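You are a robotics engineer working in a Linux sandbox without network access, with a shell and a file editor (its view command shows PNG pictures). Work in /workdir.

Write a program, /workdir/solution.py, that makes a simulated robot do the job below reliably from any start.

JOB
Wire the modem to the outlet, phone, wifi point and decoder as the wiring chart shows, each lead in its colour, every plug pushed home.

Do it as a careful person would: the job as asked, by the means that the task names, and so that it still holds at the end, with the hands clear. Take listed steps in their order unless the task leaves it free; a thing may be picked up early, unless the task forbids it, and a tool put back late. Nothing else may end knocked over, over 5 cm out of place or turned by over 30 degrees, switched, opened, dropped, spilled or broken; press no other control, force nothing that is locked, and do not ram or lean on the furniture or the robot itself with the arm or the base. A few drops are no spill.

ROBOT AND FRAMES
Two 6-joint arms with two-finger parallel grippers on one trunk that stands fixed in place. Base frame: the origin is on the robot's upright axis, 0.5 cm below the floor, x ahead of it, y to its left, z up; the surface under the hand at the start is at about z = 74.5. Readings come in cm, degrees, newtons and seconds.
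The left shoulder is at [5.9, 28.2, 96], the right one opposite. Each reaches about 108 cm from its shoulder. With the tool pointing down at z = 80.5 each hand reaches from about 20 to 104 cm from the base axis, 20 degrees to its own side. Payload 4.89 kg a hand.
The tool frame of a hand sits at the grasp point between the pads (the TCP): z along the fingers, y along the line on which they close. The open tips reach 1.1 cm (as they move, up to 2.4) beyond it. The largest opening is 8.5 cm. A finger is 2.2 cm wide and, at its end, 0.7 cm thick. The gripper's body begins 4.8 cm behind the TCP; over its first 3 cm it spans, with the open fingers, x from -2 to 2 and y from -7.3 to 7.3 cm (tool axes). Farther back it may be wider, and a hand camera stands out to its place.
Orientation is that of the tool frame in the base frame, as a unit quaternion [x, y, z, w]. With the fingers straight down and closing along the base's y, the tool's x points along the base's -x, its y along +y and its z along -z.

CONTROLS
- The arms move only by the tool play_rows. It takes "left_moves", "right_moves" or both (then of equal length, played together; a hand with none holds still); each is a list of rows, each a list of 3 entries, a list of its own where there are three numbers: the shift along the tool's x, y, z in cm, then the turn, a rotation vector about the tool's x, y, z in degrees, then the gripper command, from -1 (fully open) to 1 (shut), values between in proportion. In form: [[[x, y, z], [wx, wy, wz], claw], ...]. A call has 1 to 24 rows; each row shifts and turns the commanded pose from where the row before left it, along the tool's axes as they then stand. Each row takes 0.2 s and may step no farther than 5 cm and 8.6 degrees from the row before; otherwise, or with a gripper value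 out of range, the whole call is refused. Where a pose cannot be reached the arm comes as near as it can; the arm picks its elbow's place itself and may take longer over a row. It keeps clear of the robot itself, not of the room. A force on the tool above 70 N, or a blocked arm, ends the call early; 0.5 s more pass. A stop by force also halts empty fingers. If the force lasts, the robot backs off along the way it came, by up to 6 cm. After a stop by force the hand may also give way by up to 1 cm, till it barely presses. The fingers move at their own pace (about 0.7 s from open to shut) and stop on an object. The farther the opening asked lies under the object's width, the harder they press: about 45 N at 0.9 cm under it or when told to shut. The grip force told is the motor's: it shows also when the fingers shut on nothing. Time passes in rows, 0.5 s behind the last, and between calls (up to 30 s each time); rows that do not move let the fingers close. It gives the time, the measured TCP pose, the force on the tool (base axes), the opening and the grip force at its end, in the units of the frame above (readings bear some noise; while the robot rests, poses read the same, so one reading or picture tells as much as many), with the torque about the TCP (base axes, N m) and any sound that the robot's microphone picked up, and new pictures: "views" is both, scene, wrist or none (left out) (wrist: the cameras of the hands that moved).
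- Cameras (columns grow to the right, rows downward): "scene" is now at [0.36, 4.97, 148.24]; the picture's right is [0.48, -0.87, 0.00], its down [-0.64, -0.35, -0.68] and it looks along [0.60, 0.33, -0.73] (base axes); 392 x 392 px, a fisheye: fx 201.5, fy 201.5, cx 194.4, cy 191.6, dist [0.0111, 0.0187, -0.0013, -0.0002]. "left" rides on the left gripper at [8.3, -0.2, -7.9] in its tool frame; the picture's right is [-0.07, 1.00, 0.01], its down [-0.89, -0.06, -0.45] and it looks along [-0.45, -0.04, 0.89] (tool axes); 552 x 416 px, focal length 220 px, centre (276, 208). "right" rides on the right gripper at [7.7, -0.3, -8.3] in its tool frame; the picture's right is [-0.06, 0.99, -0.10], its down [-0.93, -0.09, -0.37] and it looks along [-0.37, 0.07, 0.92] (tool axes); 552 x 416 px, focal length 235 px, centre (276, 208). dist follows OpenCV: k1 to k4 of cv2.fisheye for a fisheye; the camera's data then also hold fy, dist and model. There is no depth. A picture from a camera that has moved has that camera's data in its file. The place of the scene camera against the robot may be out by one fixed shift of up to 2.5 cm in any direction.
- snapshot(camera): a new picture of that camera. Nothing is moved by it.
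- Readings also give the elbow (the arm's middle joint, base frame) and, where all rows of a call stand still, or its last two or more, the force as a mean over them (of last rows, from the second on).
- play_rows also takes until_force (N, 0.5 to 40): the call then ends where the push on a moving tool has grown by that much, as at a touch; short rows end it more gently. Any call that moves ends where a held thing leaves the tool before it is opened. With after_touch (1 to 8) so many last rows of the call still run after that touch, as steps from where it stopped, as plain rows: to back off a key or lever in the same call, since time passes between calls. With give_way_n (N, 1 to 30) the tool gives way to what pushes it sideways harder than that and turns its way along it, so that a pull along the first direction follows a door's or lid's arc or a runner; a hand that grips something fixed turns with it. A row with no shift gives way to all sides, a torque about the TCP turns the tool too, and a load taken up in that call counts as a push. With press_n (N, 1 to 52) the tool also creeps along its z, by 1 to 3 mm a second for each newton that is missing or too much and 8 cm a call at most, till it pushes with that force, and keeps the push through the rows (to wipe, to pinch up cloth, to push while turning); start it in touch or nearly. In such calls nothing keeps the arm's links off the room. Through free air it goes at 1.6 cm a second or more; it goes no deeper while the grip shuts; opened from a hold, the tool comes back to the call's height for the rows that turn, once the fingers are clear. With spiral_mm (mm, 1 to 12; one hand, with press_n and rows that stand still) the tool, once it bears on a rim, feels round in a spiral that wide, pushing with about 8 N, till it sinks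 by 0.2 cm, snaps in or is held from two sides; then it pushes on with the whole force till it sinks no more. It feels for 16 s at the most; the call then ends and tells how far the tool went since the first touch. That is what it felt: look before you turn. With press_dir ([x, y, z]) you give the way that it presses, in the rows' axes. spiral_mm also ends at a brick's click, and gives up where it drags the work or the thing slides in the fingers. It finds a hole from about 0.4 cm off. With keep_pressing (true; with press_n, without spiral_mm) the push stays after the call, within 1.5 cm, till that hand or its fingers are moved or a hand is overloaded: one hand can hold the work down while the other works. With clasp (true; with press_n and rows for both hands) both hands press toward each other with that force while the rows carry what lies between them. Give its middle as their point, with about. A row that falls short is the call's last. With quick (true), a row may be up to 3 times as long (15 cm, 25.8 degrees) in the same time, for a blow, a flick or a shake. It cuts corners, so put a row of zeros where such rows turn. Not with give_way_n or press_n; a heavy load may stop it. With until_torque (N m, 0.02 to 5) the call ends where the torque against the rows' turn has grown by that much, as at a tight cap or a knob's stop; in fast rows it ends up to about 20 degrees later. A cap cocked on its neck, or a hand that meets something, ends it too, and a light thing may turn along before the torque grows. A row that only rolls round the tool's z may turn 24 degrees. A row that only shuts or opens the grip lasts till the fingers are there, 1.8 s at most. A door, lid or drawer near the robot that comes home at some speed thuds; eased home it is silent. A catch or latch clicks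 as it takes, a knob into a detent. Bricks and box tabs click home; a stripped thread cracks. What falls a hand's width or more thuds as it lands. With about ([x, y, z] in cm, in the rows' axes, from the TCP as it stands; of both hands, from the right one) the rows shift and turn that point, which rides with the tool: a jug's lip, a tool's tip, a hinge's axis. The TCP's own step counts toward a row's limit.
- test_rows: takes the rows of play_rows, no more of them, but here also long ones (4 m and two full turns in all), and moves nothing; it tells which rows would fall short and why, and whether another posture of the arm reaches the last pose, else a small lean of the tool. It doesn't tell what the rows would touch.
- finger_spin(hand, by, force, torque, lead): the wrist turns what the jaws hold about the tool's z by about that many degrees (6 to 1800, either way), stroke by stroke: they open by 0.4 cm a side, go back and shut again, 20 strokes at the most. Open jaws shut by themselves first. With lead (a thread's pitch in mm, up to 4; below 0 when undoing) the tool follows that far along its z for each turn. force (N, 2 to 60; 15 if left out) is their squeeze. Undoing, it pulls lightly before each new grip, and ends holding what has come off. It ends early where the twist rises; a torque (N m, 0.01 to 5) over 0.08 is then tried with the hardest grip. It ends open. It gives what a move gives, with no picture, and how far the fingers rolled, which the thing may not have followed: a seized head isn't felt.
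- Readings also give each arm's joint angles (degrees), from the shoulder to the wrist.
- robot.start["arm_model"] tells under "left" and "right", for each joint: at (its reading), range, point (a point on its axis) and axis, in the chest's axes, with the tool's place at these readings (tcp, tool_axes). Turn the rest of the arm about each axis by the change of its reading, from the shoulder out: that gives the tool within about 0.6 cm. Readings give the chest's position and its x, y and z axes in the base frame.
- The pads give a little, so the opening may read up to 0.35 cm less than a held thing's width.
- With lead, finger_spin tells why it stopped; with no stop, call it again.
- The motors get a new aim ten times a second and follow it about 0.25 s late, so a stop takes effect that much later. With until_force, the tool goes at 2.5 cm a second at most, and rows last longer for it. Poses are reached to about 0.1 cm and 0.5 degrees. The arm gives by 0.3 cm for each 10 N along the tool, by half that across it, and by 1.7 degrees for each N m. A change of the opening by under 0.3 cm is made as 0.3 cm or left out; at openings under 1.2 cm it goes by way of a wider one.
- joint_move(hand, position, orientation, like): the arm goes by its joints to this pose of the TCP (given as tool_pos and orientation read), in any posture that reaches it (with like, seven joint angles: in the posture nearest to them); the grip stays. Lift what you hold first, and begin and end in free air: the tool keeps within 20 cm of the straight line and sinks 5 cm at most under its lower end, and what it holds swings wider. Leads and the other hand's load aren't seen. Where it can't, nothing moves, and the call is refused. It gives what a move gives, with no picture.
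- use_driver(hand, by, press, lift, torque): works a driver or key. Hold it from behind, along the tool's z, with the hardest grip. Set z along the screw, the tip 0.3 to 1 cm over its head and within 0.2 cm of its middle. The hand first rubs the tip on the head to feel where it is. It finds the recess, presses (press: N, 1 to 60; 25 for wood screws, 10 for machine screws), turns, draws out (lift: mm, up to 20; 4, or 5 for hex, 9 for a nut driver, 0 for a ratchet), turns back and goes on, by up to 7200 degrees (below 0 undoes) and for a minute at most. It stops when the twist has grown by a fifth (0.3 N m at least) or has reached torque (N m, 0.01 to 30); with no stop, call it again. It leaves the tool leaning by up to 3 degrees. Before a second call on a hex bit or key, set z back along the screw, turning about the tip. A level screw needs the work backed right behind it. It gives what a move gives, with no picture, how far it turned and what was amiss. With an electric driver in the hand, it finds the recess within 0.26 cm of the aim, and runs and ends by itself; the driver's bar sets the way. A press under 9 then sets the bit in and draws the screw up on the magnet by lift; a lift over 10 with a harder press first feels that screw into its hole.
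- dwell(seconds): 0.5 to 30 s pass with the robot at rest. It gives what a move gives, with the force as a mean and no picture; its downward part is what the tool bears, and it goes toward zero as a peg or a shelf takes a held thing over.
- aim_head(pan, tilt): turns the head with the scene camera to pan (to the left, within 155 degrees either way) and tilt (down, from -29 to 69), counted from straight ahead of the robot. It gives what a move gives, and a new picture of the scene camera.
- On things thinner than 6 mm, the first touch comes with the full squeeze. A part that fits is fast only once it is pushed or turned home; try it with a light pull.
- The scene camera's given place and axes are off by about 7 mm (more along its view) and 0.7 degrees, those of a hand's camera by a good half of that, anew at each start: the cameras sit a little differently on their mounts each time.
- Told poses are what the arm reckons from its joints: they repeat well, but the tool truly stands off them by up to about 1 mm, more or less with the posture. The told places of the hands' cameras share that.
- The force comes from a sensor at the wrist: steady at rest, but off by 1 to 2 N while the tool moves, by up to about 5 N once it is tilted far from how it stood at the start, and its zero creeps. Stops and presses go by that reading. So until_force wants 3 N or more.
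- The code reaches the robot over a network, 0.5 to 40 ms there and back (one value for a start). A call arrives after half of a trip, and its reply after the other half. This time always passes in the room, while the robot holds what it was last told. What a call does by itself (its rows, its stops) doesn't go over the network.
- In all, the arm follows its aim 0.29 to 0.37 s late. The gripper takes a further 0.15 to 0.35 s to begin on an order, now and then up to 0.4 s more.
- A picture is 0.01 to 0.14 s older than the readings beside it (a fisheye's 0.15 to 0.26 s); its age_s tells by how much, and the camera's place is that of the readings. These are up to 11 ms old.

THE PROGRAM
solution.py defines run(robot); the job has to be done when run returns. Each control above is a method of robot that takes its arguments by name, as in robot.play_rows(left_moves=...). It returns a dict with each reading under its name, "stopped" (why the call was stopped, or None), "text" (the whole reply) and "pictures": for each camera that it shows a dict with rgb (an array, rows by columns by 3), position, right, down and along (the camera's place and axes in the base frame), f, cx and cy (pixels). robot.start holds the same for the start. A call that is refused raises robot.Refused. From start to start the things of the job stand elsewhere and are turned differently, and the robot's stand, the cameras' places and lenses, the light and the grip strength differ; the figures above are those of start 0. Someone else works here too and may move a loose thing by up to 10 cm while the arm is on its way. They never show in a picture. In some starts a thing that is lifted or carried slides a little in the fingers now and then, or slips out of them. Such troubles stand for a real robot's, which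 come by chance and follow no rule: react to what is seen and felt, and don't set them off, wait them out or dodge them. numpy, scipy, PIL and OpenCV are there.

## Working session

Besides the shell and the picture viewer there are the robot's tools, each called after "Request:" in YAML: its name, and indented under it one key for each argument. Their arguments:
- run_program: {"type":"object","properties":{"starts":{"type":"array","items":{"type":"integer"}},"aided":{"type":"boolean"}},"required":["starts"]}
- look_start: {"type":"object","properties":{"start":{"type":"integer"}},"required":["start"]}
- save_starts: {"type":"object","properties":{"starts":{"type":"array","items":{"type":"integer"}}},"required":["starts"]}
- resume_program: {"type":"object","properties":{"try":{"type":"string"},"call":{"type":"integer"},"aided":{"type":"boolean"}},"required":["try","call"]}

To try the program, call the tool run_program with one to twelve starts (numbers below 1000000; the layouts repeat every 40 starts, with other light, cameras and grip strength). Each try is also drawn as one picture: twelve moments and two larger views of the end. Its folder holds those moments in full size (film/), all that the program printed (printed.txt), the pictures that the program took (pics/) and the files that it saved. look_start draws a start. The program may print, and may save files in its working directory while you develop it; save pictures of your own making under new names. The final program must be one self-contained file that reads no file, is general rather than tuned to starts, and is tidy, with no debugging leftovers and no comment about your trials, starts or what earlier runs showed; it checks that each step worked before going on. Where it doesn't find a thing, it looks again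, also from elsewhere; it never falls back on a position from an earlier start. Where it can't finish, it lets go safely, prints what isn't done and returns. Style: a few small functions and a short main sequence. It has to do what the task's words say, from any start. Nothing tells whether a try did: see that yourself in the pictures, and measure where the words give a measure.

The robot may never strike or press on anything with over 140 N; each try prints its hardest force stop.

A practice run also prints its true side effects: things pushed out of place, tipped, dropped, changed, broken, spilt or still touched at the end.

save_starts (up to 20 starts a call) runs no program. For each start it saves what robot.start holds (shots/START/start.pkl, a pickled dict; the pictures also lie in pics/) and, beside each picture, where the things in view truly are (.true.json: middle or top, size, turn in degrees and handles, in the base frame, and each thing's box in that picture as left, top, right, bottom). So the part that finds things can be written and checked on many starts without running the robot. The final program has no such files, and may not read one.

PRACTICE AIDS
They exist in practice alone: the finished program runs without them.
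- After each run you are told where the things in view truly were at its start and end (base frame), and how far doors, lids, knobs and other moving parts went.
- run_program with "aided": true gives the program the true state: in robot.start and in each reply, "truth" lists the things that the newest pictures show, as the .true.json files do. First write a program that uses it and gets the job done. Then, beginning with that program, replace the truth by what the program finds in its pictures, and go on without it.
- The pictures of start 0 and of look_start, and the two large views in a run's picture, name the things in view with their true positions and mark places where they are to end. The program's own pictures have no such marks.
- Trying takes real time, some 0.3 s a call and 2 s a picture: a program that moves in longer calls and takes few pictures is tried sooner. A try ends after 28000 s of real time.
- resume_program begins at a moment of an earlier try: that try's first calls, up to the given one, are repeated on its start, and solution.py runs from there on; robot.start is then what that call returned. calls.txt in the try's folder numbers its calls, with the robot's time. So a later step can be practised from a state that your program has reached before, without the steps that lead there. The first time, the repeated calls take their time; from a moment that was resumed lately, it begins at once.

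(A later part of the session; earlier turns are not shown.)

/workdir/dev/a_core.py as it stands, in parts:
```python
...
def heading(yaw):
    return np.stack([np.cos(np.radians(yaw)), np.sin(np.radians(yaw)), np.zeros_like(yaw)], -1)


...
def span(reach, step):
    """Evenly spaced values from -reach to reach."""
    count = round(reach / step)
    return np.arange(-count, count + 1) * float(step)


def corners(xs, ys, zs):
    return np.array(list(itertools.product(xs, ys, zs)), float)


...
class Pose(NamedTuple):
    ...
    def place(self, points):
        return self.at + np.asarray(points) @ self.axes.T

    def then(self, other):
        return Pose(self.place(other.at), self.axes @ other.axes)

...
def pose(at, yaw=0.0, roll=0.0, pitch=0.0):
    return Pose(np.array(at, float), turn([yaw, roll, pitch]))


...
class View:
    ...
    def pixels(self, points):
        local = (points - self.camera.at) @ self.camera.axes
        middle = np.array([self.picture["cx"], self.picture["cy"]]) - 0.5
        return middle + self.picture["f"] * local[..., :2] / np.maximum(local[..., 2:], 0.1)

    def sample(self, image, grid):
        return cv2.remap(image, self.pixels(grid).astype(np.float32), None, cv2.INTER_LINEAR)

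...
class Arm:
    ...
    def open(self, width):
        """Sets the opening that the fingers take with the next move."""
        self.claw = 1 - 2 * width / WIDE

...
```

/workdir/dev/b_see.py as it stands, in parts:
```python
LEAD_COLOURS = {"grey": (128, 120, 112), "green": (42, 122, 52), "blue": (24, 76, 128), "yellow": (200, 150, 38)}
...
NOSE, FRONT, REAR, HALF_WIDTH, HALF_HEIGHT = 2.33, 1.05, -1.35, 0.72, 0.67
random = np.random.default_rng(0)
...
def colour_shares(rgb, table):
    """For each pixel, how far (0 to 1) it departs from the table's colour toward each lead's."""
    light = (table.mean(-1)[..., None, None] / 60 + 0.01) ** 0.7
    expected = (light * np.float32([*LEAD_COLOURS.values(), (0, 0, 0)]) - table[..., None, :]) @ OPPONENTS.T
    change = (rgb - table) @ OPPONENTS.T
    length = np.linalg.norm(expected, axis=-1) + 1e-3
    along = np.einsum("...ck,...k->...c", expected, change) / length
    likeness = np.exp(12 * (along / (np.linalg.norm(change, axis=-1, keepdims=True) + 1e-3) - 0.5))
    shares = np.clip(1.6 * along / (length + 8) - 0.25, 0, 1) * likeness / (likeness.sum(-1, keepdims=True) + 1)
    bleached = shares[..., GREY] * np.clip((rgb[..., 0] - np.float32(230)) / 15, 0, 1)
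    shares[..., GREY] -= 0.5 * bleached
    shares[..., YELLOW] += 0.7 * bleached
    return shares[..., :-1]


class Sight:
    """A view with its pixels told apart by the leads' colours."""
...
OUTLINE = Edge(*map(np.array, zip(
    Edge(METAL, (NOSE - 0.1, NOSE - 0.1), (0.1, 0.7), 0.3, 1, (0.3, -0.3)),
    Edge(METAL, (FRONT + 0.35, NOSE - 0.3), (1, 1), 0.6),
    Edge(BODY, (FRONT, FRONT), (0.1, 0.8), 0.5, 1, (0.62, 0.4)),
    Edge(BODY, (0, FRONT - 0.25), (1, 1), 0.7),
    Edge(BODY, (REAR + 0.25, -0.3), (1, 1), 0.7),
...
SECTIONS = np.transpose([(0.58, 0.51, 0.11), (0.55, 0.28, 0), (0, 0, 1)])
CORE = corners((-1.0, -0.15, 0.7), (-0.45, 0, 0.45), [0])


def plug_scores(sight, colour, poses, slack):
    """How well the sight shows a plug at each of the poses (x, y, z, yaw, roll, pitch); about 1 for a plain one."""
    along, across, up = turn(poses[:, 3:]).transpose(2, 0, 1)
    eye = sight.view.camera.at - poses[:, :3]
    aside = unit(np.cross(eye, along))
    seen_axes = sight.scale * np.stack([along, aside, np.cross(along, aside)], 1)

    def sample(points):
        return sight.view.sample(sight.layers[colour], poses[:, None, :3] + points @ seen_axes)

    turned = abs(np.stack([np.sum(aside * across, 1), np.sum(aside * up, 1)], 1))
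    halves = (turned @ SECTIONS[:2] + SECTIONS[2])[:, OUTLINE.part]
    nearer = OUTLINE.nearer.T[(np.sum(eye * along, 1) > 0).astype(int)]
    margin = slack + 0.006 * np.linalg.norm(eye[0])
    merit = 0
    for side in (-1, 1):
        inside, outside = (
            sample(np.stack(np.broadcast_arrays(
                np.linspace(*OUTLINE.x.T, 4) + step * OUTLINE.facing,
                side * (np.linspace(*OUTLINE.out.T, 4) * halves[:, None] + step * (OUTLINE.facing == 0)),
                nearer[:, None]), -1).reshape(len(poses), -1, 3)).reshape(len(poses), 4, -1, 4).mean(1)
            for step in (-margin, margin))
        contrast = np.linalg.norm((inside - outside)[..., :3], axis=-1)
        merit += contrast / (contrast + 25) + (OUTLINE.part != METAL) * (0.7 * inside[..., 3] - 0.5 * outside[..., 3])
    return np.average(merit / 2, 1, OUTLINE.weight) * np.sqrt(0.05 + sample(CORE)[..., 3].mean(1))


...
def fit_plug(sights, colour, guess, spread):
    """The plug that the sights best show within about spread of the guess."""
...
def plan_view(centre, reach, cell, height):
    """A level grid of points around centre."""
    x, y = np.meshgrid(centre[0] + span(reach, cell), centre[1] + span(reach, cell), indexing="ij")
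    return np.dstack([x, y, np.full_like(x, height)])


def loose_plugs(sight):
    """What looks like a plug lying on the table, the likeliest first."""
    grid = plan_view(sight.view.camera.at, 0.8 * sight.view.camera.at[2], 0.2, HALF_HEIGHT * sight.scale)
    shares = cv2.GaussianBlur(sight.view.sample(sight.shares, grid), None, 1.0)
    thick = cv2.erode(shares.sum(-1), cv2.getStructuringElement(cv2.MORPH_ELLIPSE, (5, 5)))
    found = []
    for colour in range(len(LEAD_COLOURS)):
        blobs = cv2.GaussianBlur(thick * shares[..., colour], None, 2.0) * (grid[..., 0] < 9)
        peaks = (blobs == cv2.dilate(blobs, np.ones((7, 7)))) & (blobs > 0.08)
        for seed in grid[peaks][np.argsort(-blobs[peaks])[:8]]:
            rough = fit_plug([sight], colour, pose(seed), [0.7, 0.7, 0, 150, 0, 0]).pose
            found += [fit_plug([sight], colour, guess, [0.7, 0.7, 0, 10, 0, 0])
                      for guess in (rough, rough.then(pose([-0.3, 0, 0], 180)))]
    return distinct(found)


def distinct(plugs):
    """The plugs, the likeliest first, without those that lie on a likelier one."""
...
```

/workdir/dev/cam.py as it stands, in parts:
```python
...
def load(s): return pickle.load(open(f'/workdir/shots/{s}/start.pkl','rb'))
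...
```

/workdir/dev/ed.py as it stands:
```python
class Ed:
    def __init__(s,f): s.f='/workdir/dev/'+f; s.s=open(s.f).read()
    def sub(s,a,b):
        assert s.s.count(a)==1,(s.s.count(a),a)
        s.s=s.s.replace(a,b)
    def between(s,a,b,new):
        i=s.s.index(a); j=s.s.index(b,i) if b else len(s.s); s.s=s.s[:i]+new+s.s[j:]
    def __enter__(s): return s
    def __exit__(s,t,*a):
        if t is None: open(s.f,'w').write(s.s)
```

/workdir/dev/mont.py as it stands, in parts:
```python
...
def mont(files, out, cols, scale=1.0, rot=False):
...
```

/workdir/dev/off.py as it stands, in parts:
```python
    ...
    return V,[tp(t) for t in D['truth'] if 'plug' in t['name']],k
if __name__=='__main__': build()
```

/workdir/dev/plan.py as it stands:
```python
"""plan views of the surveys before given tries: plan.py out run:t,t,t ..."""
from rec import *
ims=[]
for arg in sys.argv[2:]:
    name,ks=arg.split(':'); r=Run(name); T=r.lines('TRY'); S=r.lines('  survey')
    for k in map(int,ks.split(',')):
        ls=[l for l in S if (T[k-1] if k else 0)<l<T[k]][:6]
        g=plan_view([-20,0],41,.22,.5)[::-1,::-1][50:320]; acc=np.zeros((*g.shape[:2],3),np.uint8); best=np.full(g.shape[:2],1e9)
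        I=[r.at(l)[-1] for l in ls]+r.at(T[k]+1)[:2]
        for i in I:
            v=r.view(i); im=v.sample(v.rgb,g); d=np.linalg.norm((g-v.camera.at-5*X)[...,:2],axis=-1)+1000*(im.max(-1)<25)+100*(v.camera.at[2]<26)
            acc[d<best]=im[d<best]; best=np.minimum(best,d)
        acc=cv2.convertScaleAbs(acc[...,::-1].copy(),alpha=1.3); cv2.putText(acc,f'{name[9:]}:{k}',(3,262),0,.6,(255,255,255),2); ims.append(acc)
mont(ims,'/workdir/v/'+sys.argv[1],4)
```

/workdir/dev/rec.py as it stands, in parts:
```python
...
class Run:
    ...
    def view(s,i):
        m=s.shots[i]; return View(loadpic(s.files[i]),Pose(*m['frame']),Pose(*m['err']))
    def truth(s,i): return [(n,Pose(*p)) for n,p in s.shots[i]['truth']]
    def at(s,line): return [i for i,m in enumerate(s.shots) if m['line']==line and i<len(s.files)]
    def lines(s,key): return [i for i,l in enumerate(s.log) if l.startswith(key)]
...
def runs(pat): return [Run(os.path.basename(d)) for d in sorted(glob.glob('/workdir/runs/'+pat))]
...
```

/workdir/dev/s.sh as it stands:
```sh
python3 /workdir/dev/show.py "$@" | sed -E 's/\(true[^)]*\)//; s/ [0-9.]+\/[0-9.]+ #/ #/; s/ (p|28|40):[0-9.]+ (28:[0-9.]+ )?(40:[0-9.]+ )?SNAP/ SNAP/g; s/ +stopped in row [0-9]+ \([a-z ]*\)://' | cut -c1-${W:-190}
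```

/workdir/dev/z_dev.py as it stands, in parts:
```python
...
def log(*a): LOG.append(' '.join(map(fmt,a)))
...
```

```bash
cd /workdir/dev; python3 plan.py a.png 017_start25:0,3,10,18,22 017_start29:0,8,16; cd ..;  W=260 sh dev/s.sh 017_start25 18 54 | cut -c1-260
```

```text
18 s8 decoder l 0.71@-4.5,18.8,0.7/-96 cov0.08 cord #18 op1.48 shift -16.2,-3.5,2.7/70,0,30 !carry stopped -4.7,16.8,6.8/84,0,30 F[ 0  1 -4] op1.5 the force on the tool cha
19 s10 LAN 2 l 0.25@12.0,38.4,0.7/88(FALSE)
20 s5 LAN 2 l 0.69@-3.9,18.1,0.7/-86 body #19 op1.48 shift -15.6,-0.5,2.9/-107,10,8 !carry stopped -4.4,18.9,6.3/-86,10,8 F[-1  0 -6] op1.5 the force on the tool ch
21 s12 LAN 2 l 0.38@9.1,38.8,4.0/-135,24,21(FALSE)
22 s5 LAN 2 l 0.51@-3.7,18.1,0.7/-93
23 s6 LAN 2 l 0.45@-3.7,18.1,0.7/-93
24 s9 LAN 2 l 0.24@5.7,32.3,6.2/60,9,47(FALSE)
25 s11 decoder l 0.26@3.6,27.5,0.7/171(FALSE)
26 s9 LAN 2 l 0.21@13.3,39.8,0.7/-9(FALSE)
27 s15 decoder l 0.38@-10.0,15.5,0.7/-86
28 s13 LAN 2 l 0.15@2.6,40.1,0.7/-30(FALSE)
29 s11 decoder l 0.18@4.8,27.5,0.7/15(FALSE)
30 s12 decoder l 0.25@12.0,37.5,0.7/106(FALSE)
31 s9 decoder l 0.47@-3.6,18.1,0.7/-93
32 s5 LAN 2 l 0.47@-3.6,18.1,0.7/-94
33 s8 LAN 2 l 0.14@5.6,27.3,0.7/-12(FALSE)
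34 s7 LAN 2 l 0.18@3.5,27.6,0.7/-176(FALSE)
35 s15 LAN 2 l 0.31@11.9,31.5,0.7/-92(FALSE)
36 s8 decoder l 0.23@2.1,30.7,0.7/83(FALSE)
37 s10 LAN 2 l 0.38@4.7,38.3,6.8/92,40,-8(FALSE)
38 s8 LAN 2 l 0.17@10.5,39.0,0.7/-166(FALSE)
39 s12 decoder l 0.39@-10.1,15.5,0.7/-87
40 s13 decoder l 0.37@9.0,34.2,1.6/-175,-13,36(FALSE)
41 s15 LAN 2 l 0.46@11.1,24.2,5.4/-49,-28,-10(FALSE)
42 s4 LAN 2 l 0.51@-3.7,18.1,0.7/-93
43 s6 LAN 2 l 0.48@-3.7,18.1,0.7/-93
44 s7 LAN 2 l 0.46@3.8,20.3,2.6/-34,-10,-29(FALSE)
45 s14 decoder l 0.39@-10.0,15.5,0.7/-86
46 s8 decoder l 0.53@16.3,26.6,5.3/-8,0,-17(FALSE)
47 s12 LAN 2 l 0.29@7.4,38.5,5.4/86,-49,-7(FALSE)
48 s10 decoder l 0.21@10.1,39.2,0.7/71(FALSE)
49 s11 LAN 2 l 0.29@5.0,38.8,6.1/93,-17,-33(FALSE)
50 s11 LAN 2 l 0.24@12.3,38.0,0.7/52(FALSE)
51 s11 LAN 2 l 0.19@5.2,27.8,0.7/-165(FALSE)
52 s14 LAN 2 l 0.34@5.7,39.0,5.9/55,-11,-15(FALSE)
53 s10 decoder l 0.41@9.3,36.1,3.2/-11,14,5(FALSE)
```

View /workdir/v/a.png

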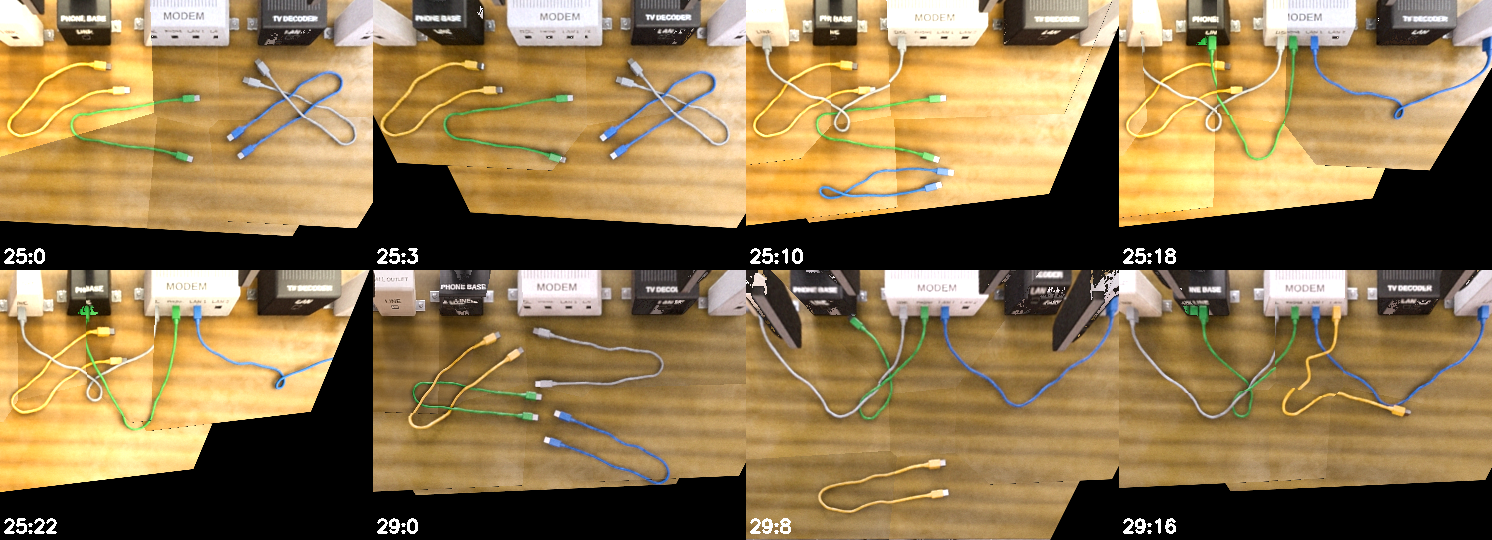

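View /workdir/runs/017_start25/grasps.jpg

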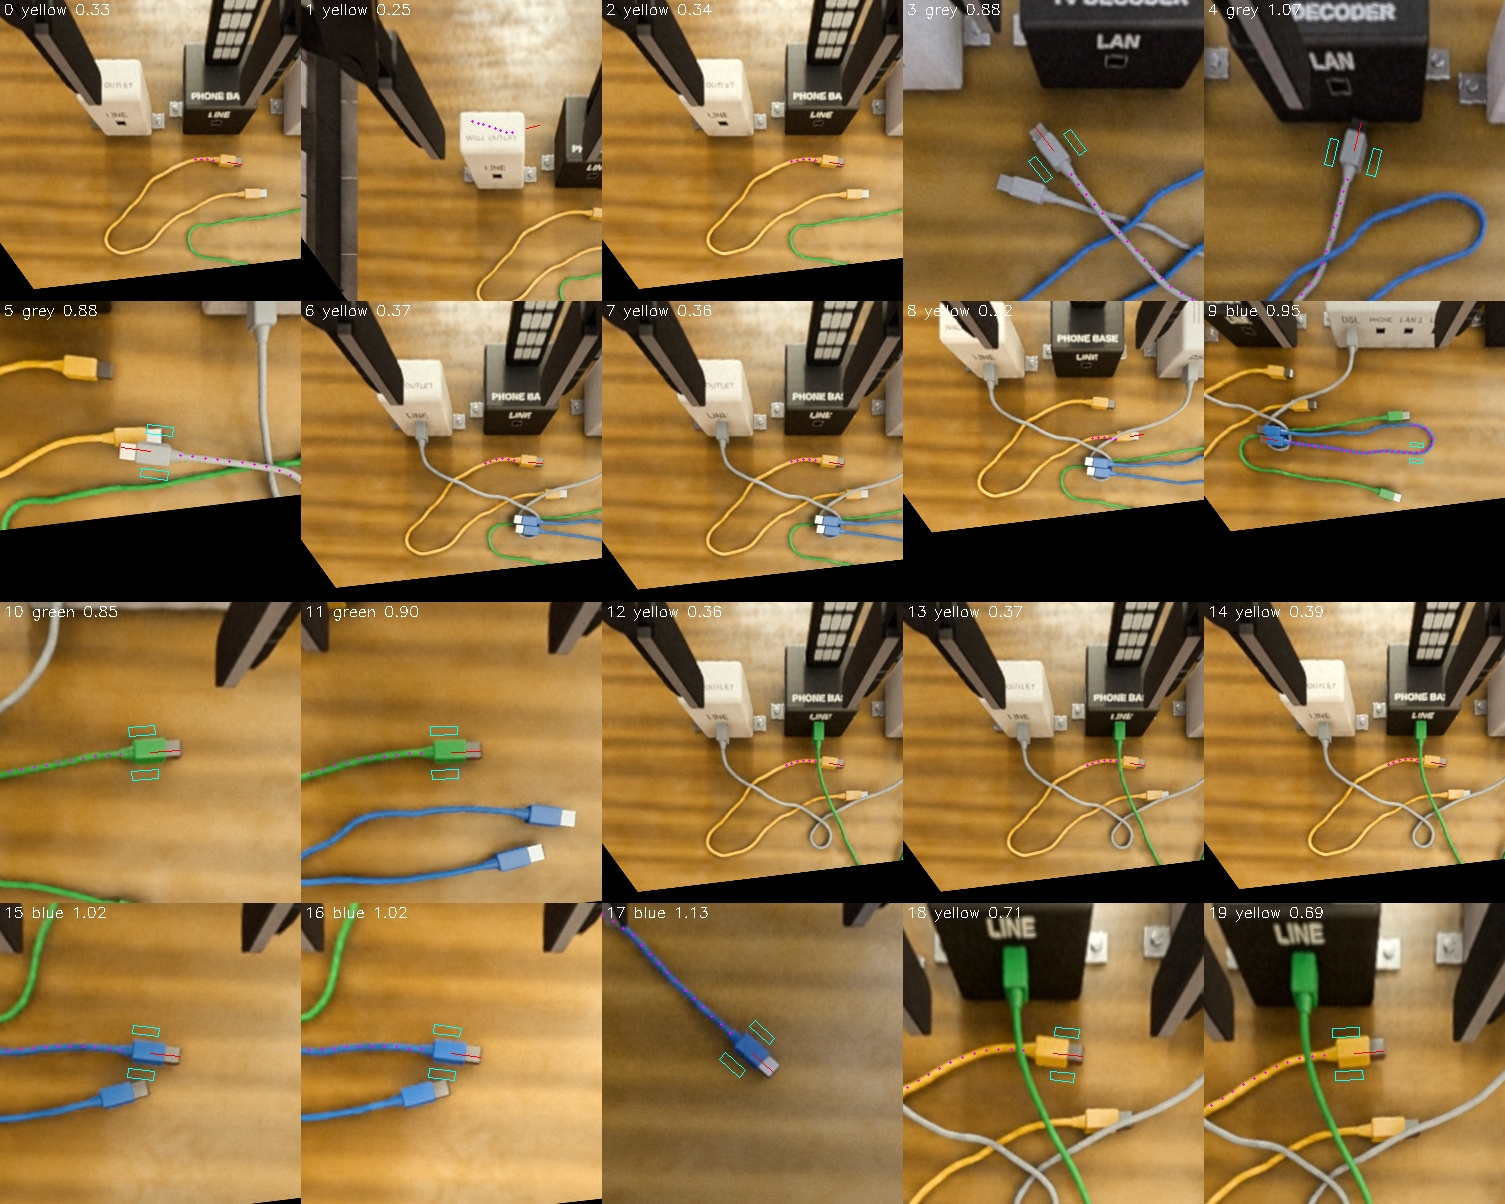

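```bash
cd /workdir/dev; cat t15.py; ls ../runs | wc -l; ls ../runs | cut -d_ -f1 | uniq -c | tr '\n' ' '; nproc; free -g | head -2; du -sh ../runs; ls ../shots | wc -l
```

```text
"""survey detection statistics on recorded runs: python3 t15.py pattern stride [patch]"""
from rec import *
from multiprocessing import Pool
cv2.setNumThreads(1)
if len(sys.argv)>3: exec(open(sys.argv[3]).read())
def job(a):
    name,i=a; r=Run(name); v=r.view(i); r.bench.home=r.shots[i].get('home',set()); T=r.truth(i); F=[p for p in loose_plugs(Sight(v,r.bench)) if r.bench.clears(p.pose.at,.3)]
    used=set(); TP=[];FP=[]
    for n,p in T:
        flat=v.camera.at+(p.at-v.camera.at)*(v.camera.at[2]-.67)/(v.camera.at[2]-p.at[2])
        m=[j for j,(sc,q,c) in enumerate(F) if NAMES[c]==n and np.linalg.norm((q.at-flat)[:2])<1.2]
        used|=set(m); px=v.pixels(p.place([[-3,0,0],[2.5,0,0]]))
        if p.at[2]>3 or (px<[8,8]).any() or (px>[544,235]).any() or abs(p.at-v.camera.at)[:2].max()>21: continue
        TP.append((F[m[0]].score if m else 0,name,i,n,p.at))
    FP=[(p.score,name,i,NAMES[p.colour],p.pose.at) for j,p in enumerate(F) if j not in used]
    return TP,FP
J=[(r.name,i) for r in runs(sys.argv[1]) for l in r.lines('  survey')[:30] for i in r.at(l)[-1:]][::int(sys.argv[2])]
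R=Pool(2).map(job,J); TP=sum((r[0] for r in R),[]); FP=sum((r[1] for r in R),[])
for n in NAMES:
    t=[x[0] for x in TP if x[3]==n]; f=np.array([x[0] for x in FP if x[3]==n])
    print(n,len(t),np.percentile(t,[2,5,10,25,50]),'false',[(f>k).sum().item() for k in (.5,.6,.7,.8)],len(J))
pickle.dump((TP,FP),open('/tmp/tpfp.pkl','wb'))
80
      1 003       1 004      12 005      12 006       4 007       2 008       1 009       4 010       4 011      12 012       1 013       1 014       1 015      12 016      12 017 2
               total        used        free      shared  buff/cache   available
Mem:               3           0           3           0           0           3
3.4G	../runs
40
```

```bash
cd /workdir/dev; cat > t25.py <<'E'
"""lead and table colours over recorded runs"""
from rec import *
D=[]
for r in runs('0[01][25-7]_*'):
    if not r.bench: continue
    try: L=r.lines('  survey')[:40]
    except: continue
    for l in L:
        for i in r.at(l)[-1:]:
            v=r.view(i)
            for n,p in r.truth(i):
                px=v.pixels(p.place([[-3,0,0],[2.5,0,0]]))
                if p.at[2]>1 or p.at[0]>-4 or (px<[8,8]).any() or (px>[544,235]).any() or abs(p.at-v.camera.at)[:2].max()>21: continue
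                c=np.median(v.sample(v.rgb,p.place(corners(span(.6,.2)-.2,span(.3,.15),[.5]))[None])[0],0)
                t=np.median(v.sample(v.rgb,p.at*[1,1,0]+(3*heading(np.arange(0,360,8.)))[None])[0],0)
                D.append((r.name,i,r.shots[i]['arm'],NAMES.index(n),c,t))
pickle.dump(D,open('/tmp/cols.pkl','wb')); print(len(D),len({d[0] for d in D}))
E
time python3 t25.py; python3 -c "import matplotlib; print(matplotlib.__version__)"; python3 -c "import torch"; python3 -c "import sklearn"
```

```text
Traceback (most recent call last):
  File "/workdir/dev/t25.py", line 4, in <module>
    for r in runs('0[01][25-7]_*'):
             ~~~~^^^^^^^^^^^^^^^^^
  File "/workdir/dev/rec.py", line 20, in runs
    def runs(pat): return [Run(os.path.basename(d)) for d in sorted(glob.glob('/workdir/runs/'+pat))]
                           ~~~^^^^^^^^^^^^^^^^^^^^^
  File "/workdir/dev/rec.py", line 10, in __init__
    s.shots,b=pickle.load(open(d+'/shots.pkl','rb')); s.bench=Bench(*b) if b else None
                          ~~~~^^^^^^^^^^^^^^^^^^^^^
FileNotFoundError: [Errno 2] No such file or directory: '/workdir/runs/005_start0/shots.pkl'

real	0m0.494s
user	0m0.547s
sys	0m0.062s
Traceback (most recent call last):
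  File "<string>", line 1, in <module>
    import matplotlib; print(matplotlib.__version__)
    ^^^^^^^^^^^^^^^^^
ModuleNotFoundError: No module named 'matplotlib'
Traceback (most recent call last):
  File "<string>", line 1, in <module>
    import torch
ModuleNotFoundError: No module named 'torch'
Traceback (most recent call last):
  File "<string>", line 1, in <module>
    import sklearn
ModuleNotFoundError: No module named 'sklearn'
```

```bash
cd /workdir/dev; sed -i "s#sorted(glob.glob('/workdir/runs/'+pat))\]#sorted(glob.glob('/workdir/runs/'+pat)) if os.path.exists(d+'/shots.pkl')]#" rec.py; time python3 t25.py; cat > t26.py <<'E'
import pickle,numpy as np,cv2
D=pickle.load(open('/tmp/cols.pkl','rb'))
K=np.array([d[3] for d in D]); C=np.array([d[4] for d in D],float); T=np.array([d[5] for d in D],float)
COL=[(90,90,90),(0,160,0),(220,60,0),(0,170,230)]
def sc(x,y,xr,yr,title):
    im=np.full((480,480,3),255,np.uint8)
    f=lambda a,b:(int((a-xr[0])/(xr[1]-xr[0])*480),int(480-(b-yr[0])/(yr[1]-yr[0])*480))
    cv2.line(im,f(0,yr[0]),f(0,yr[1]),(200,200,200)); cv2.line(im,f(xr[0],0),f(xr[1],0),(200,200,200))
    for a,b,k in zip(x,y,K): cv2.circle(im,f(a,b),1,COL[k],-1)
    cv2.putText(im,f'{title} x{xr} y{yr}',(3,14),0,.45,(0,0,0)); cv2.rectangle(im,(0,0),(479,479),0); return im
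L=np.log(C+5); LT=np.log(T+5); d=L-LT
ims=[sc(d[:,1]-d[:,2],d[:,0]-d[:,1],(-1.5,1),(-1.5,.5),'dlog G-B, R-G'),sc((d[:,0]+d[:,1])/2-d[:,2],(d[:,0]+d[:,1])/2,(-2,1),(-1,1),'dlog RG-B, RG'),
 sc(L[:,1]-L[:,2],L[:,0]-L[:,1],(-1,2),(-1.5,.8),'log G-B,R-G'),sc(LT[:,0]-LT[:,2],L[:,0]-L[:,2],(0,2.5),(-1,2.5),'table R-B, lead R-B'),
 sc(T[:,0],C[:,0],(0,256),(0,256),'R'),sc(T[:,2],C[:,2],(0,256),(0,256),'B')]
cv2.imwrite('/workdir/v/a.png',np.vstack([np.hstack(ims[:3]),np.hstack(ims[3:])]))
E
python3 t26.py
```

```text
2965 37
real	0m17.855s
user	0m10.304s
sys	0m1.143s
```

View /workdir/v/a.png

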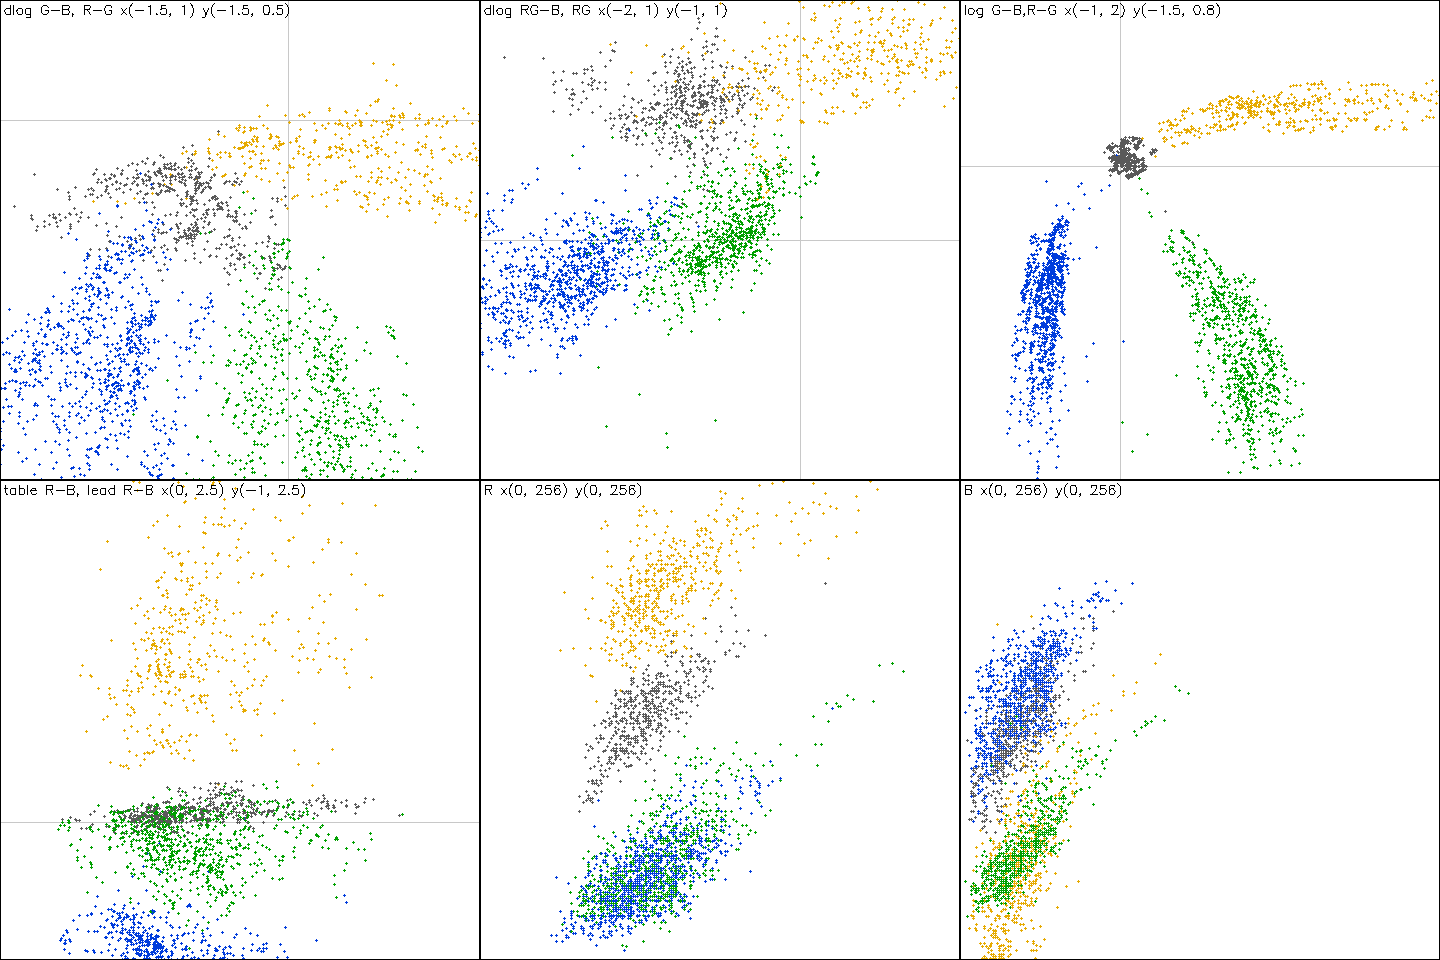

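```bash
cd /workdir/dev; cat > t25.py <<'E'
"""lead and table colours over recorded runs (plug, cord, background samples with the table estimate)"""
from rec import *
D=[]; keep={}
_cs=colour_shares
def colour_shares(rgb,table):
    keep['t']=table; return _cs(rgb,table)
for r in runs('0[01][25-7]_*'):
    if not r.bench: continue
    L=r.lines('  survey'); I=[i for l in L[:40]+L[40::12] for i in r.at(l)[-1:]]+[i for l in r.lines('  close') for i in r.at(l)[-1:]]
    for i in I:
        v=r.view(i); P=[]
        for n,p in r.truth(i):
            px=v.pixels(p.place([[-4,0,0],[2.5,0,0]]))
            if p.at[2]>1 or p.at[0]>-3 or (px<[8,8]).any() or (px>[544,235]).any() or abs(p.at-v.camera.at)[:2].max()>21: continue
            P.append((n,p))
        if not P: continue
        s=Sight(v,r.bench); T=keep['t']
        def add(k,kind,g):
            for c,t in zip(v.sample(v.rgb,g[None])[0],v.sample(T,g[None])[0]): D.append((r.name,i,kind,k,c,t))
        for n,p in P:
            add(NAMES.index(n),0,p.place(corners([-.7,.3],[-.25,.25],[.3])))
            add(NAMES.index(n),1,p.place(corners([-2.3,-2.8],[0],[0])))
        g=np.c_[random.uniform(-18,18,(30,2))+v.camera.at[:2]+[5,0],np.zeros(30)]
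        px=v.pixels(g); near=v.sample(cv2.dilate(cv2.blur(s.shares.sum(-1),(3,3)),np.ones((9,9))),g[None])[0]
        ok=(g[:,0]<-1)&(g[:,0]>-48)&(abs(g[:,1])<56)&(px>8).all(1)&(px<[544,235]).all(1)&(near<.6)
        if ok.any(): add(4,2,g[ok])
pickle.dump([np.array(x) for x in zip(*D)],open('/tmp/cols2.pkl','wb')); print(len(D))
E
time python3 t25.py
```

```text
Traceback (most recent call last):
  File "/workdir/dev/t25.py", line 17, in <module>
    s=Sight(v,r.bench); T=keep['t']
                          ~~~~^^^^^
KeyError: 't'

real	0m0.852s
user	0m0.873s
sys	0m0.118s
```

```bash
cd /workdir/dev; sed -i "s/^for r in runs('0/import rec; rec.colour_shares=colour_shares\nfor r in runs('0/" t25.py; time python3 t25.py
```

```text
48092
real	3m5.692s
user	2m54.604s
sys	0m4.220s
```

```bash
cd /workdir/dev; cat > t27.py <<'E'
from rec import *
N,I,KIND,K,C,T=pickle.load(open('/tmp/cols2.pkl','rb')); C=C.astype(np.float32)
def report(S,by=True):
    for k in range(4):
        out=[]
        for kind in (0,1):
            m=(K==k)&(KIND==kind); per={n:S[m&(N==n),k].mean() for n in set(N[m]) if (m&(N==n)).sum()>12}
            w=sorted(per,key=per.get)[:3]
            out.append(f"{S[m].mean(0)} worst "+' '.join(f'{n[1:3]}_{n[9:]}:{per[n]:.2f}' for n in w))
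        print(NAMES[k],' | '.join(out))
    print('table',S[K==4].mean(0)*100,(S[K==4]>.3).mean(0)*100)
if __name__=='__main__':
    report(colour_shares(C,T))
    for n in ('017_start25','017_start29','017_start28','017_start15','016_start7'):
        for k in (3,0):
          for kind in (0,1):
            m=(N==n)&(K==k)&(KIND==kind); print(n,k,kind,np.median(C[m],0),np.median(T[m],0),end=' | ')
          print()
E
python3 t27.py
```

```text
grey [0.92 0.   0.02 0.  ] worst 17_25:0.76 17_23:0.81 12_8:0.84 | [0.7  0.01 0.03 0.  ] worst 12_8:0.30 12_23:0.32 17_22:0.50
green [0.01 0.9  0.01 0.  ] worst 17_25:0.61 17_29:0.64 17_30:0.75 | [0.02 0.86 0.01 0.  ] worst 17_29:0.24 17_33:0.55 12_10:0.59
blue [0.03 0.01 0.92 0.  ] worst 16_13:0.75 17_25:0.82 12_14:0.82 | [0.03 0.01 0.91 0.  ] worst 16_16:0.57 12_21:0.71 12_14:0.83
yellow [0.04 0.   0.   0.75] worst 17_29:0.14 17_25:0.21 17_30:0.66 | [0.03 0.   0.   0.71] worst 17_33:0.08 16_26:0.12 12_21:0.26
table [0.03 0.02 0.01 0.12] [0.04 0.02 0.01 0.14]
017_start25 3 0 [234. 195. 126.] [171.27 130.23  67.48] | 017_start25 3 1 [230.  178.5  84. ] [150.1  111.76  50.56] | 
017_start25 0 0 [164.  165.5 178. ] [131.27 103.65  65.12] | 017_start25 0 1 [166.  166.  169.5] [149.   123.06  87.56] | 
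017_start29 3 0 [203. 166. 115.] [112.    88.85  49.  ] | 017_start29 3 1 [197. 156.  93.] [112.87  88.    49.21] | 
017_start29 0 0 [149.5 143.  148. ] [103.91  81.75  44.  ] | 017_start29 0 1 [135.5 128.5 130.5] [109.35  85.39  46.  ] | 
017_start28 3 0 [205. 140.  36.] [92.34 61.25 27.  ] | 017_start28 3 1 [217.  162.   82.5] [102.66  68.72  30.  ] | 
017_start28 0 0 [117.5 111.  107. ] [64.24 42.21 21.  ] | 017_start28 0 1 [102.   94.5  84. ] [61.   41.19 20.5 ] | 
017_start15 3 0 [187. 139.  43.] [95.79 51.   36.  ] | 017_start15 3 1 [196.  142.5  34.5] [101.69  52.27  36.81] | 
017_start15 0 0 [126.5 121.5 127. ] [93.51 52.   38.94] | 017_start15 0 1 [115. 110. 113.] [99.91 54.64 39.  ] | 
016_start7 3 0 [183. 140.  13.] [73. 54. 18.] | 016_start7 3 1 [178.  131.5  16.5] [80.83 58.5  17.  ] | 
016_start7 0 0 [127.5 124.  110. ] [81.48 63.1  25.5 ] | 016_start7 0 1 [123.  119.5 107. ] [84.5 65.  27. ] | 
```

```bash
cd /workdir/dev; cat > t28.py <<'E'
from t27 import *
from scipy.optimize import minimize
def model(x,rgb,table):
    P=np.float32(x[:24].reshape(8,3)*100); ex,lum,sharp,gain,off,pad,over=x[24:31]
    O=np.array([[0.707,-0.707,0],[0.408,0.408,-0.816],[lum]*3],np.float32)
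    light=(table.mean(-1)[...,None,None]/60+.01)**np.float32(ex)
    expected=(np.minimum(light*np.vstack([P,np.zeros((1,3),np.float32)]),250)-table[...,None,:])@O.T
    change=(rgb-table)@O.T
    length=np.linalg.norm(expected,axis=-1)+1e-3
    along=np.einsum('...ck,...k->...c',expected,change)/length
    like=np.exp(10*sharp*(along/(np.linalg.norm(change,axis=-1,keepdims=True)+1e-3)-.5)-over*abs(along/length-1))
    s=np.clip(gain*along/(length+10*pad)-off,0,1)*like/(like.sum(-1,keepdims=True)+1)
    return s[...,:4]+s[...,4:8]
x0=np.r_[np.ravel([(128,120,112),(42,122,52),(24,76,128),(200,150,38),(112,104,98),(70,125,75),(55,95,135),(172,138,80)])/100,.7,.2,1.2,1.6,.25,.8,1]
sub=random.random(len(K))<np.where(K==4,.6,np.where(K==3,1,.5))
names={n:j for j,n in enumerate(sorted(set(N)))}; G=(np.array([names[n] for n in N])*10+K*2+(KIND==1))[sub]; cnt=np.bincount(G); k=K[sub]; c=C[sub]; t=T[sub]
Y_=np.eye(5)[k][:,:4]
def loss(x):
    S=model(x,c,t); e=((S-Y_)**2).sum(1)
    per=np.bincount(G,e*(k<4))/(cnt+15)
    return (per**1.5).sum()+ 400*(S[k==4].sum(1)**1.5).mean()+.3*((x-x0)**2).sum()
if __name__=='__main__':
    report(model(x0,C,T)); print(loss(x0))
    f=minimize(loss,x0,method='L-BFGS-B',options=dict(eps=5e-3,maxiter=40)); print(f.fun,f.x[:24].reshape(8,3)*100,f.x[24:])
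    report(model(f.x,C,T))
E
time python3 t28.py
```

```text
grey [0.91 0.01 0.02 0.  ] worst 17_25:0.78 12_8:0.84 17_23:0.85 | [0.72 0.01 0.03 0.  ] worst 12_8:0.30 12_23:0.35 17_22:0.50
green [0.01 0.93 0.01 0.  ] worst 17_25:0.76 16_16:0.78 17_30:0.80 | [0.02 0.88 0.01 0.  ] worst 17_29:0.29 17_33:0.59 12_10:0.62
blue [0.03 0.01 0.94 0.  ] worst 16_13:0.79 12_14:0.87 12_0:0.87 | [0.03 0.01 0.93 0.  ] worst 16_16:0.57 12_21:0.75 12_4:0.86
yellow [0.02 0.   0.   0.87] worst 17_25:0.52 17_29:0.71 12_14:0.81 | [0.03 0.   0.   0.81] worst 17_33:0.14 16_26:0.22 12_21:0.27
table [0.02 0.02 0.01 0.33] [0.03 0.03 0.01 0.35]
6.732984306186241
5.881833974749812 [[113.72 113.87  95.41]
 [ 44.79 101.47  53.94]
 [ 34.68  62.36 119.98]
 [173.79 147.65  44.76]
 [ 87.49  74.75  69.97]
 [ 77.83 117.78  71.16]
 [ 55.06  75.57 128.08]
 [173.22 136.01 101.21]] [0.53 0.22 1.43 1.75 0.45 0.74 1.16]
grey [0.89 0.02 0.01 0.02] worst 16_20:0.77 12_5:0.77 17_25:0.79 | [0.73 0.02 0.02 0.03] worst 12_8:0.27 12_23:0.38 17_22:0.53
green [0.01 0.97 0.   0.  ] worst 16_16:0.81 17_30:0.86 17_29:0.92 | [0.02 0.92 0.   0.  ] worst 17_29:0.33 12_10:0.65 17_33:0.67
blue [0.02 0.01 0.96 0.  ] worst 16_13:0.81 12_0:0.88 12_14:0.88 | [0.02 0.01 0.94 0.  ] worst 16_16:0.57 12_21:0.77 12_4:0.87
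yellow [0.01 0.   0.   0.92] worst 17_25:0.74 17_30:0.81 17_31:0.88 | [0.02 0.   0.   0.83] worst 17_33:0.16 12_10:0.31 12_21:0.32
table [0.02 0.03 0.01 0.24] [0.03 0.04 0.01 0.35]
real	0m38.287s
user	0m35.430s
sys	0m5.368s
```

```bash
cd /workdir/dev; cp a_core.py b_see.py c_act.py z_dev.py old/; time python3 t15.py '01[267]_*' 4; cp /tmp/tpfp.pkl /tmp/tpfp0.pkl
```

```text
grey 148 [0.   0.61 0.76 0.91 1.03] false [72, 27, 6, 2] 249
green 193 [0.   0.67 0.82 0.98 1.1 ] false [33, 11, 0, 0] 249
blue 258 [0.   0.72 0.96 1.1  1.18] false [48, 27, 22, 13] 249
yellow 133 [0.   0.   0.09 0.91 1.19] false [28, 19, 9, 3] 249
real	3m22.517s
user	6m25.725s
sys	0m4.274s
```

```bash
cd /workdir/dev; python3 - <<'E'
from ed import Ed
with Ed('b_see.py') as e:
    e.between('LEAD_COLOURS =','HOUSINGS','''LEAD_COLOURS = {"grey": [(116, 113, 102), (100, 92, 86)], "green": [(44, 108, 52), (76, 120, 72)],
                "blue": [(30, 66, 122), (55, 80, 128)], "yellow": [(182, 148, 42), (174, 136, 96)]}
GREY = 0
OPPONENTS = np.array([[0.707, -0.707, 0], [0.408, 0.408, -0.816], [0.2, 0.2, 0.2]], np.float32)
''')
    e.between('    light = (table.mean','\n\nclass Sight','''    tones = np.float32([*itertools.chain(*LEAD_COLOURS.values()), (0, 0, 0)])
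    light = (table.mean(-1)[..., None, None] / 60 + 0.01) ** 0.55
    expected = (np.minimum(light * tones, 250) - table[..., None, :]) @ OPPONENTS.T
    change = (rgb - table) @ OPPONENTS.T
    length = np.linalg.norm(expected, axis=-1) + 1e-3
    along = np.einsum("...ck,...k->...c", expected, change) / length
    cosine = along / (np.linalg.norm(change, axis=-1, keepdims=True) + 1e-3)
    likeness = np.exp(14 * (cosine - 0.5) - abs(along / length - 1))
    shares = np.clip(1.7 * along / (length + 8) - 0.4, 0, 1) * likeness / (likeness.sum(-1, keepdims=True) + 1)
    return shares[..., 0:-1:2] + shares[..., 1::2]
''')
E
python3 t27.py | head -5; time python3 t15.py '01[267]_*' 4
```

```text
grey [0.92 0.01 0.01 0.01] worst 12_27:0.86 17_25:0.86 12_8:0.86 | [0.74 0.01 0.02 0.01] worst 12_8:0.28 12_23:0.38 17_22:0.52
green [0.01 0.96 0.   0.  ] worst 16_16:0.80 17_30:0.84 17_25:0.89 | [0.02 0.92 0.   0.  ] worst 17_29:0.32 12_10:0.64 17_33:0.65
blue [0.03 0.01 0.95 0.  ] worst 16_13:0.78 12_14:0.85 12_0:0.87 | [0.03 0.01 0.94 0.  ] worst 16_16:0.57 12_21:0.76 12_4:0.86
yellow [0.01 0.   0.   0.91] worst 17_25:0.72 17_30:0.80 17_31:0.86 | [0.03 0.   0.   0.81] worst 17_33:0.13 16_26:0.28 12_21:0.29
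table [0.02 0.02 0.01 0.24] [0.04 0.03 0.01 0.35]
grey 148 [0.   0.57 0.8  0.95 1.05] false [106, 41, 14, 1] 249
green 193 [0.78 0.9  0.98 1.1  1.18] false [58, 20, 2, 0] 249
blue 258 [0.   0.81 0.99 1.15 1.22] false [63, 27, 22, 13] 249
yellow 133 [0.33 0.79 0.88 1.09 1.25] false [46, 22, 10, 3] 249
real	4m7.562s
user	7m59.705s
sys	0m1.940s
```

```bash
cd /workdir/dev; cat t16.py; cat mont.py
```

```text
from rec import *
import off
out=[]
def add(name,v,T):
    for n,p in T:
        px=v.pixels(p.place([[-3,0,0],[2.5,0,0]]))
        if (px<[8,8]).any() or (px>[544,235]).any(): continue
        c=np.median(v.sample(v.rgb,p.place(CORE)[None])[0],0)
        g=plan_view(p.at,5,.5,0); t=np.median(v.sample(v.rgb,g)[g[...,0]<-.5],0)
        out.append((name,n,c,t,p.at))
for s in off.S6:
    for h in ('left','right'):
        V,T,k=off.get(s,h)
        for v in V[8:10]: add(str(s),v,T)
for r in runs('010_*'):
    for l in r.lines('  survey'):
        i=r.at(l)[-1]; add(r.name[9:],r.view(i),r.truth(i))
for name in dict.fromkeys(o[0] for o in out):
    G=sorted([o for o in out if o[0]==name and o[1]=='grey'],key=lambda o:o[2].sum()/o[3].sum())
    if G: print(name,len(G),*[f'{o[2].astype(int)} on {o[3].astype(int)} x{o[4][0]:.0f}' for o in (G[0],G[len(G)//2],G[-1])],sep=' | ')
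import sys, cv2, numpy as np
def mont(files, out, cols, scale=1.0, rot=False):
    ims=[cv2.imread(f) if isinstance(f,str) else f for f in files]
    if rot: ims=[i[::-1,::-1].copy() for i in ims]
    ims=[cv2.resize(i,None,fx=scale,fy=scale,interpolation=cv2.INTER_CUBIC if scale>1 else cv2.INTER_AREA) for i in ims]
    h=max(i.shape[0] for i in ims); w=max(i.shape[1] for i in ims)
    rows=(len(ims)+cols-1)//cols
    M=np.zeros((rows*h,cols*w,3),np.uint8)
    for k,i in enumerate(ims):
        if i.ndim==2: i=np.dstack([i]*3)
        M[k//cols*h:k//cols*h+i.shape[0],k%cols*w:k%cols*w+i.shape[1]]=i
    cv2.imwrite(out,M)
if __name__=='__main__':
    mont(sys.argv[4:],sys.argv[1],int(sys.argv[2]),abs(float(sys.argv[3])),float(sys.argv[3])<0)
```

```bash
cd /workdir/dev; cat > t29.py <<'E'
"""crops of the worst misses and false finds of t15"""
from rec import *
TP,FP=pickle.load(open('/tmp/tpfp.pkl','rb')); ims=[]
for tag,L in (('M',sorted(TP,key=lambda a:a[0])[:24]),('F',sorted(FP,key=lambda a:-a[0])[:48])):
    for sc,name,i,n,at in L:
        v=Run(name).view(i); im=v.sample(v.rgb,plan_view(at,6,.1,.6)[::-1,::-1])[...,::-1].copy()
        cv2.putText(im,f'{tag}{sc:.2f} {n}',(2,12),0,.4,(255,255,255)); cv2.putText(im,f'{name[1:3]}_{name[9:]}:{i}',(2,116),0,.4,(255,255,255)); ims.append(im)
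mont(ims,'/workdir/v/a.png',12)
E
python3 t29.py
```

```text
(no output)
```

View /workdir/v/a.png

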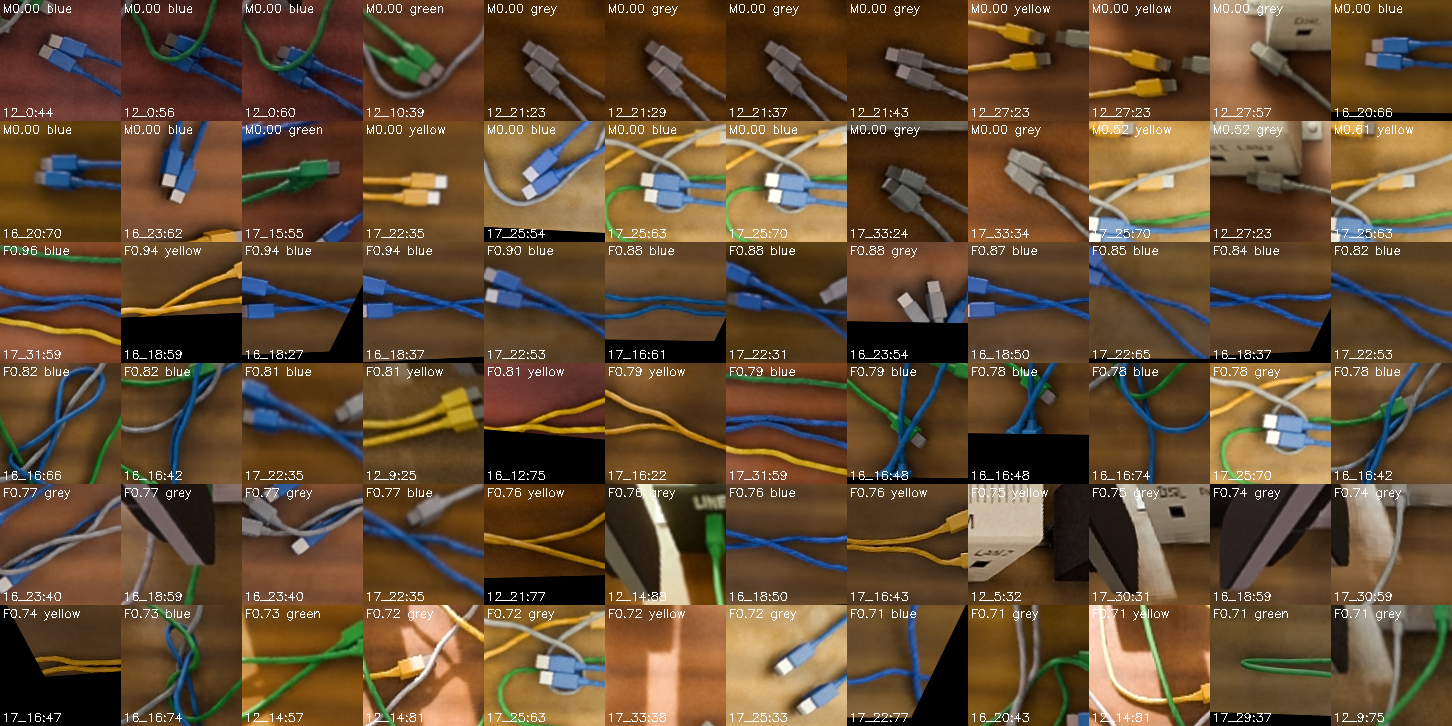

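```bash
cd /workdir/dev; python3 - <<'E'
from ed import Ed
with Ed('b_see.py') as e:
    e.sub('''CORE = corners((-1.0, -0.15, 0.7), (-0.45, 0, 0.45), [0])
''','''CORE = corners((-1.0, -0.15, 0.7), (-0.45, 0, 0.45), [0])
BARE_METAL = corners((NOSE - 0.5, NOSE - 0.1), (-0.4, 0, 0.4), [0])
''')
    e.sub('''    return np.average(merit / 2, 1, OUTLINE.weight) * np.sqrt(0.05 + sample(CORE)[..., 3].mean(1))
''','''    core, nose = (sample(points)[..., 3].mean(1) for points in (CORE, BARE_METAL + (colour == GREY) * X))
    return np.average(merit / 2, 1, OUTLINE.weight) * np.sqrt(0.05 + core) * (1 - 0.35 * nose)
''')
    e.sub('''    return distinct(found)
''','''    twins = [fit_plug([sight], plug.colour, plug.pose.then(pose(aside * Y)), [0.4, 0.4, 0, 10, 0, 0])
             for plug in distinct(found) if plug.score > 0.7 for aside in (-1.9, 1.9)]
    return distinct(found + twins)
''')
E
time python3 t15.py '01[267]_*' 4; python3 t29.py
```

```text
grey 148 [0.65 0.76 0.82 0.95 1.05] false [103, 34, 11, 1] 249
green 193 [0.81 0.93 1.   1.11 1.18] false [52, 17, 1, 0] 249
blue 258 [0.76 0.9  1.03 1.14 1.22] false [55, 26, 22, 9] 249
yellow 133 [0.57 0.82 0.93 1.09 1.21] false [46, 20, 8, 2] 249
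real	5m1.190s
user	9m44.606s
sys	0m2.005s
```

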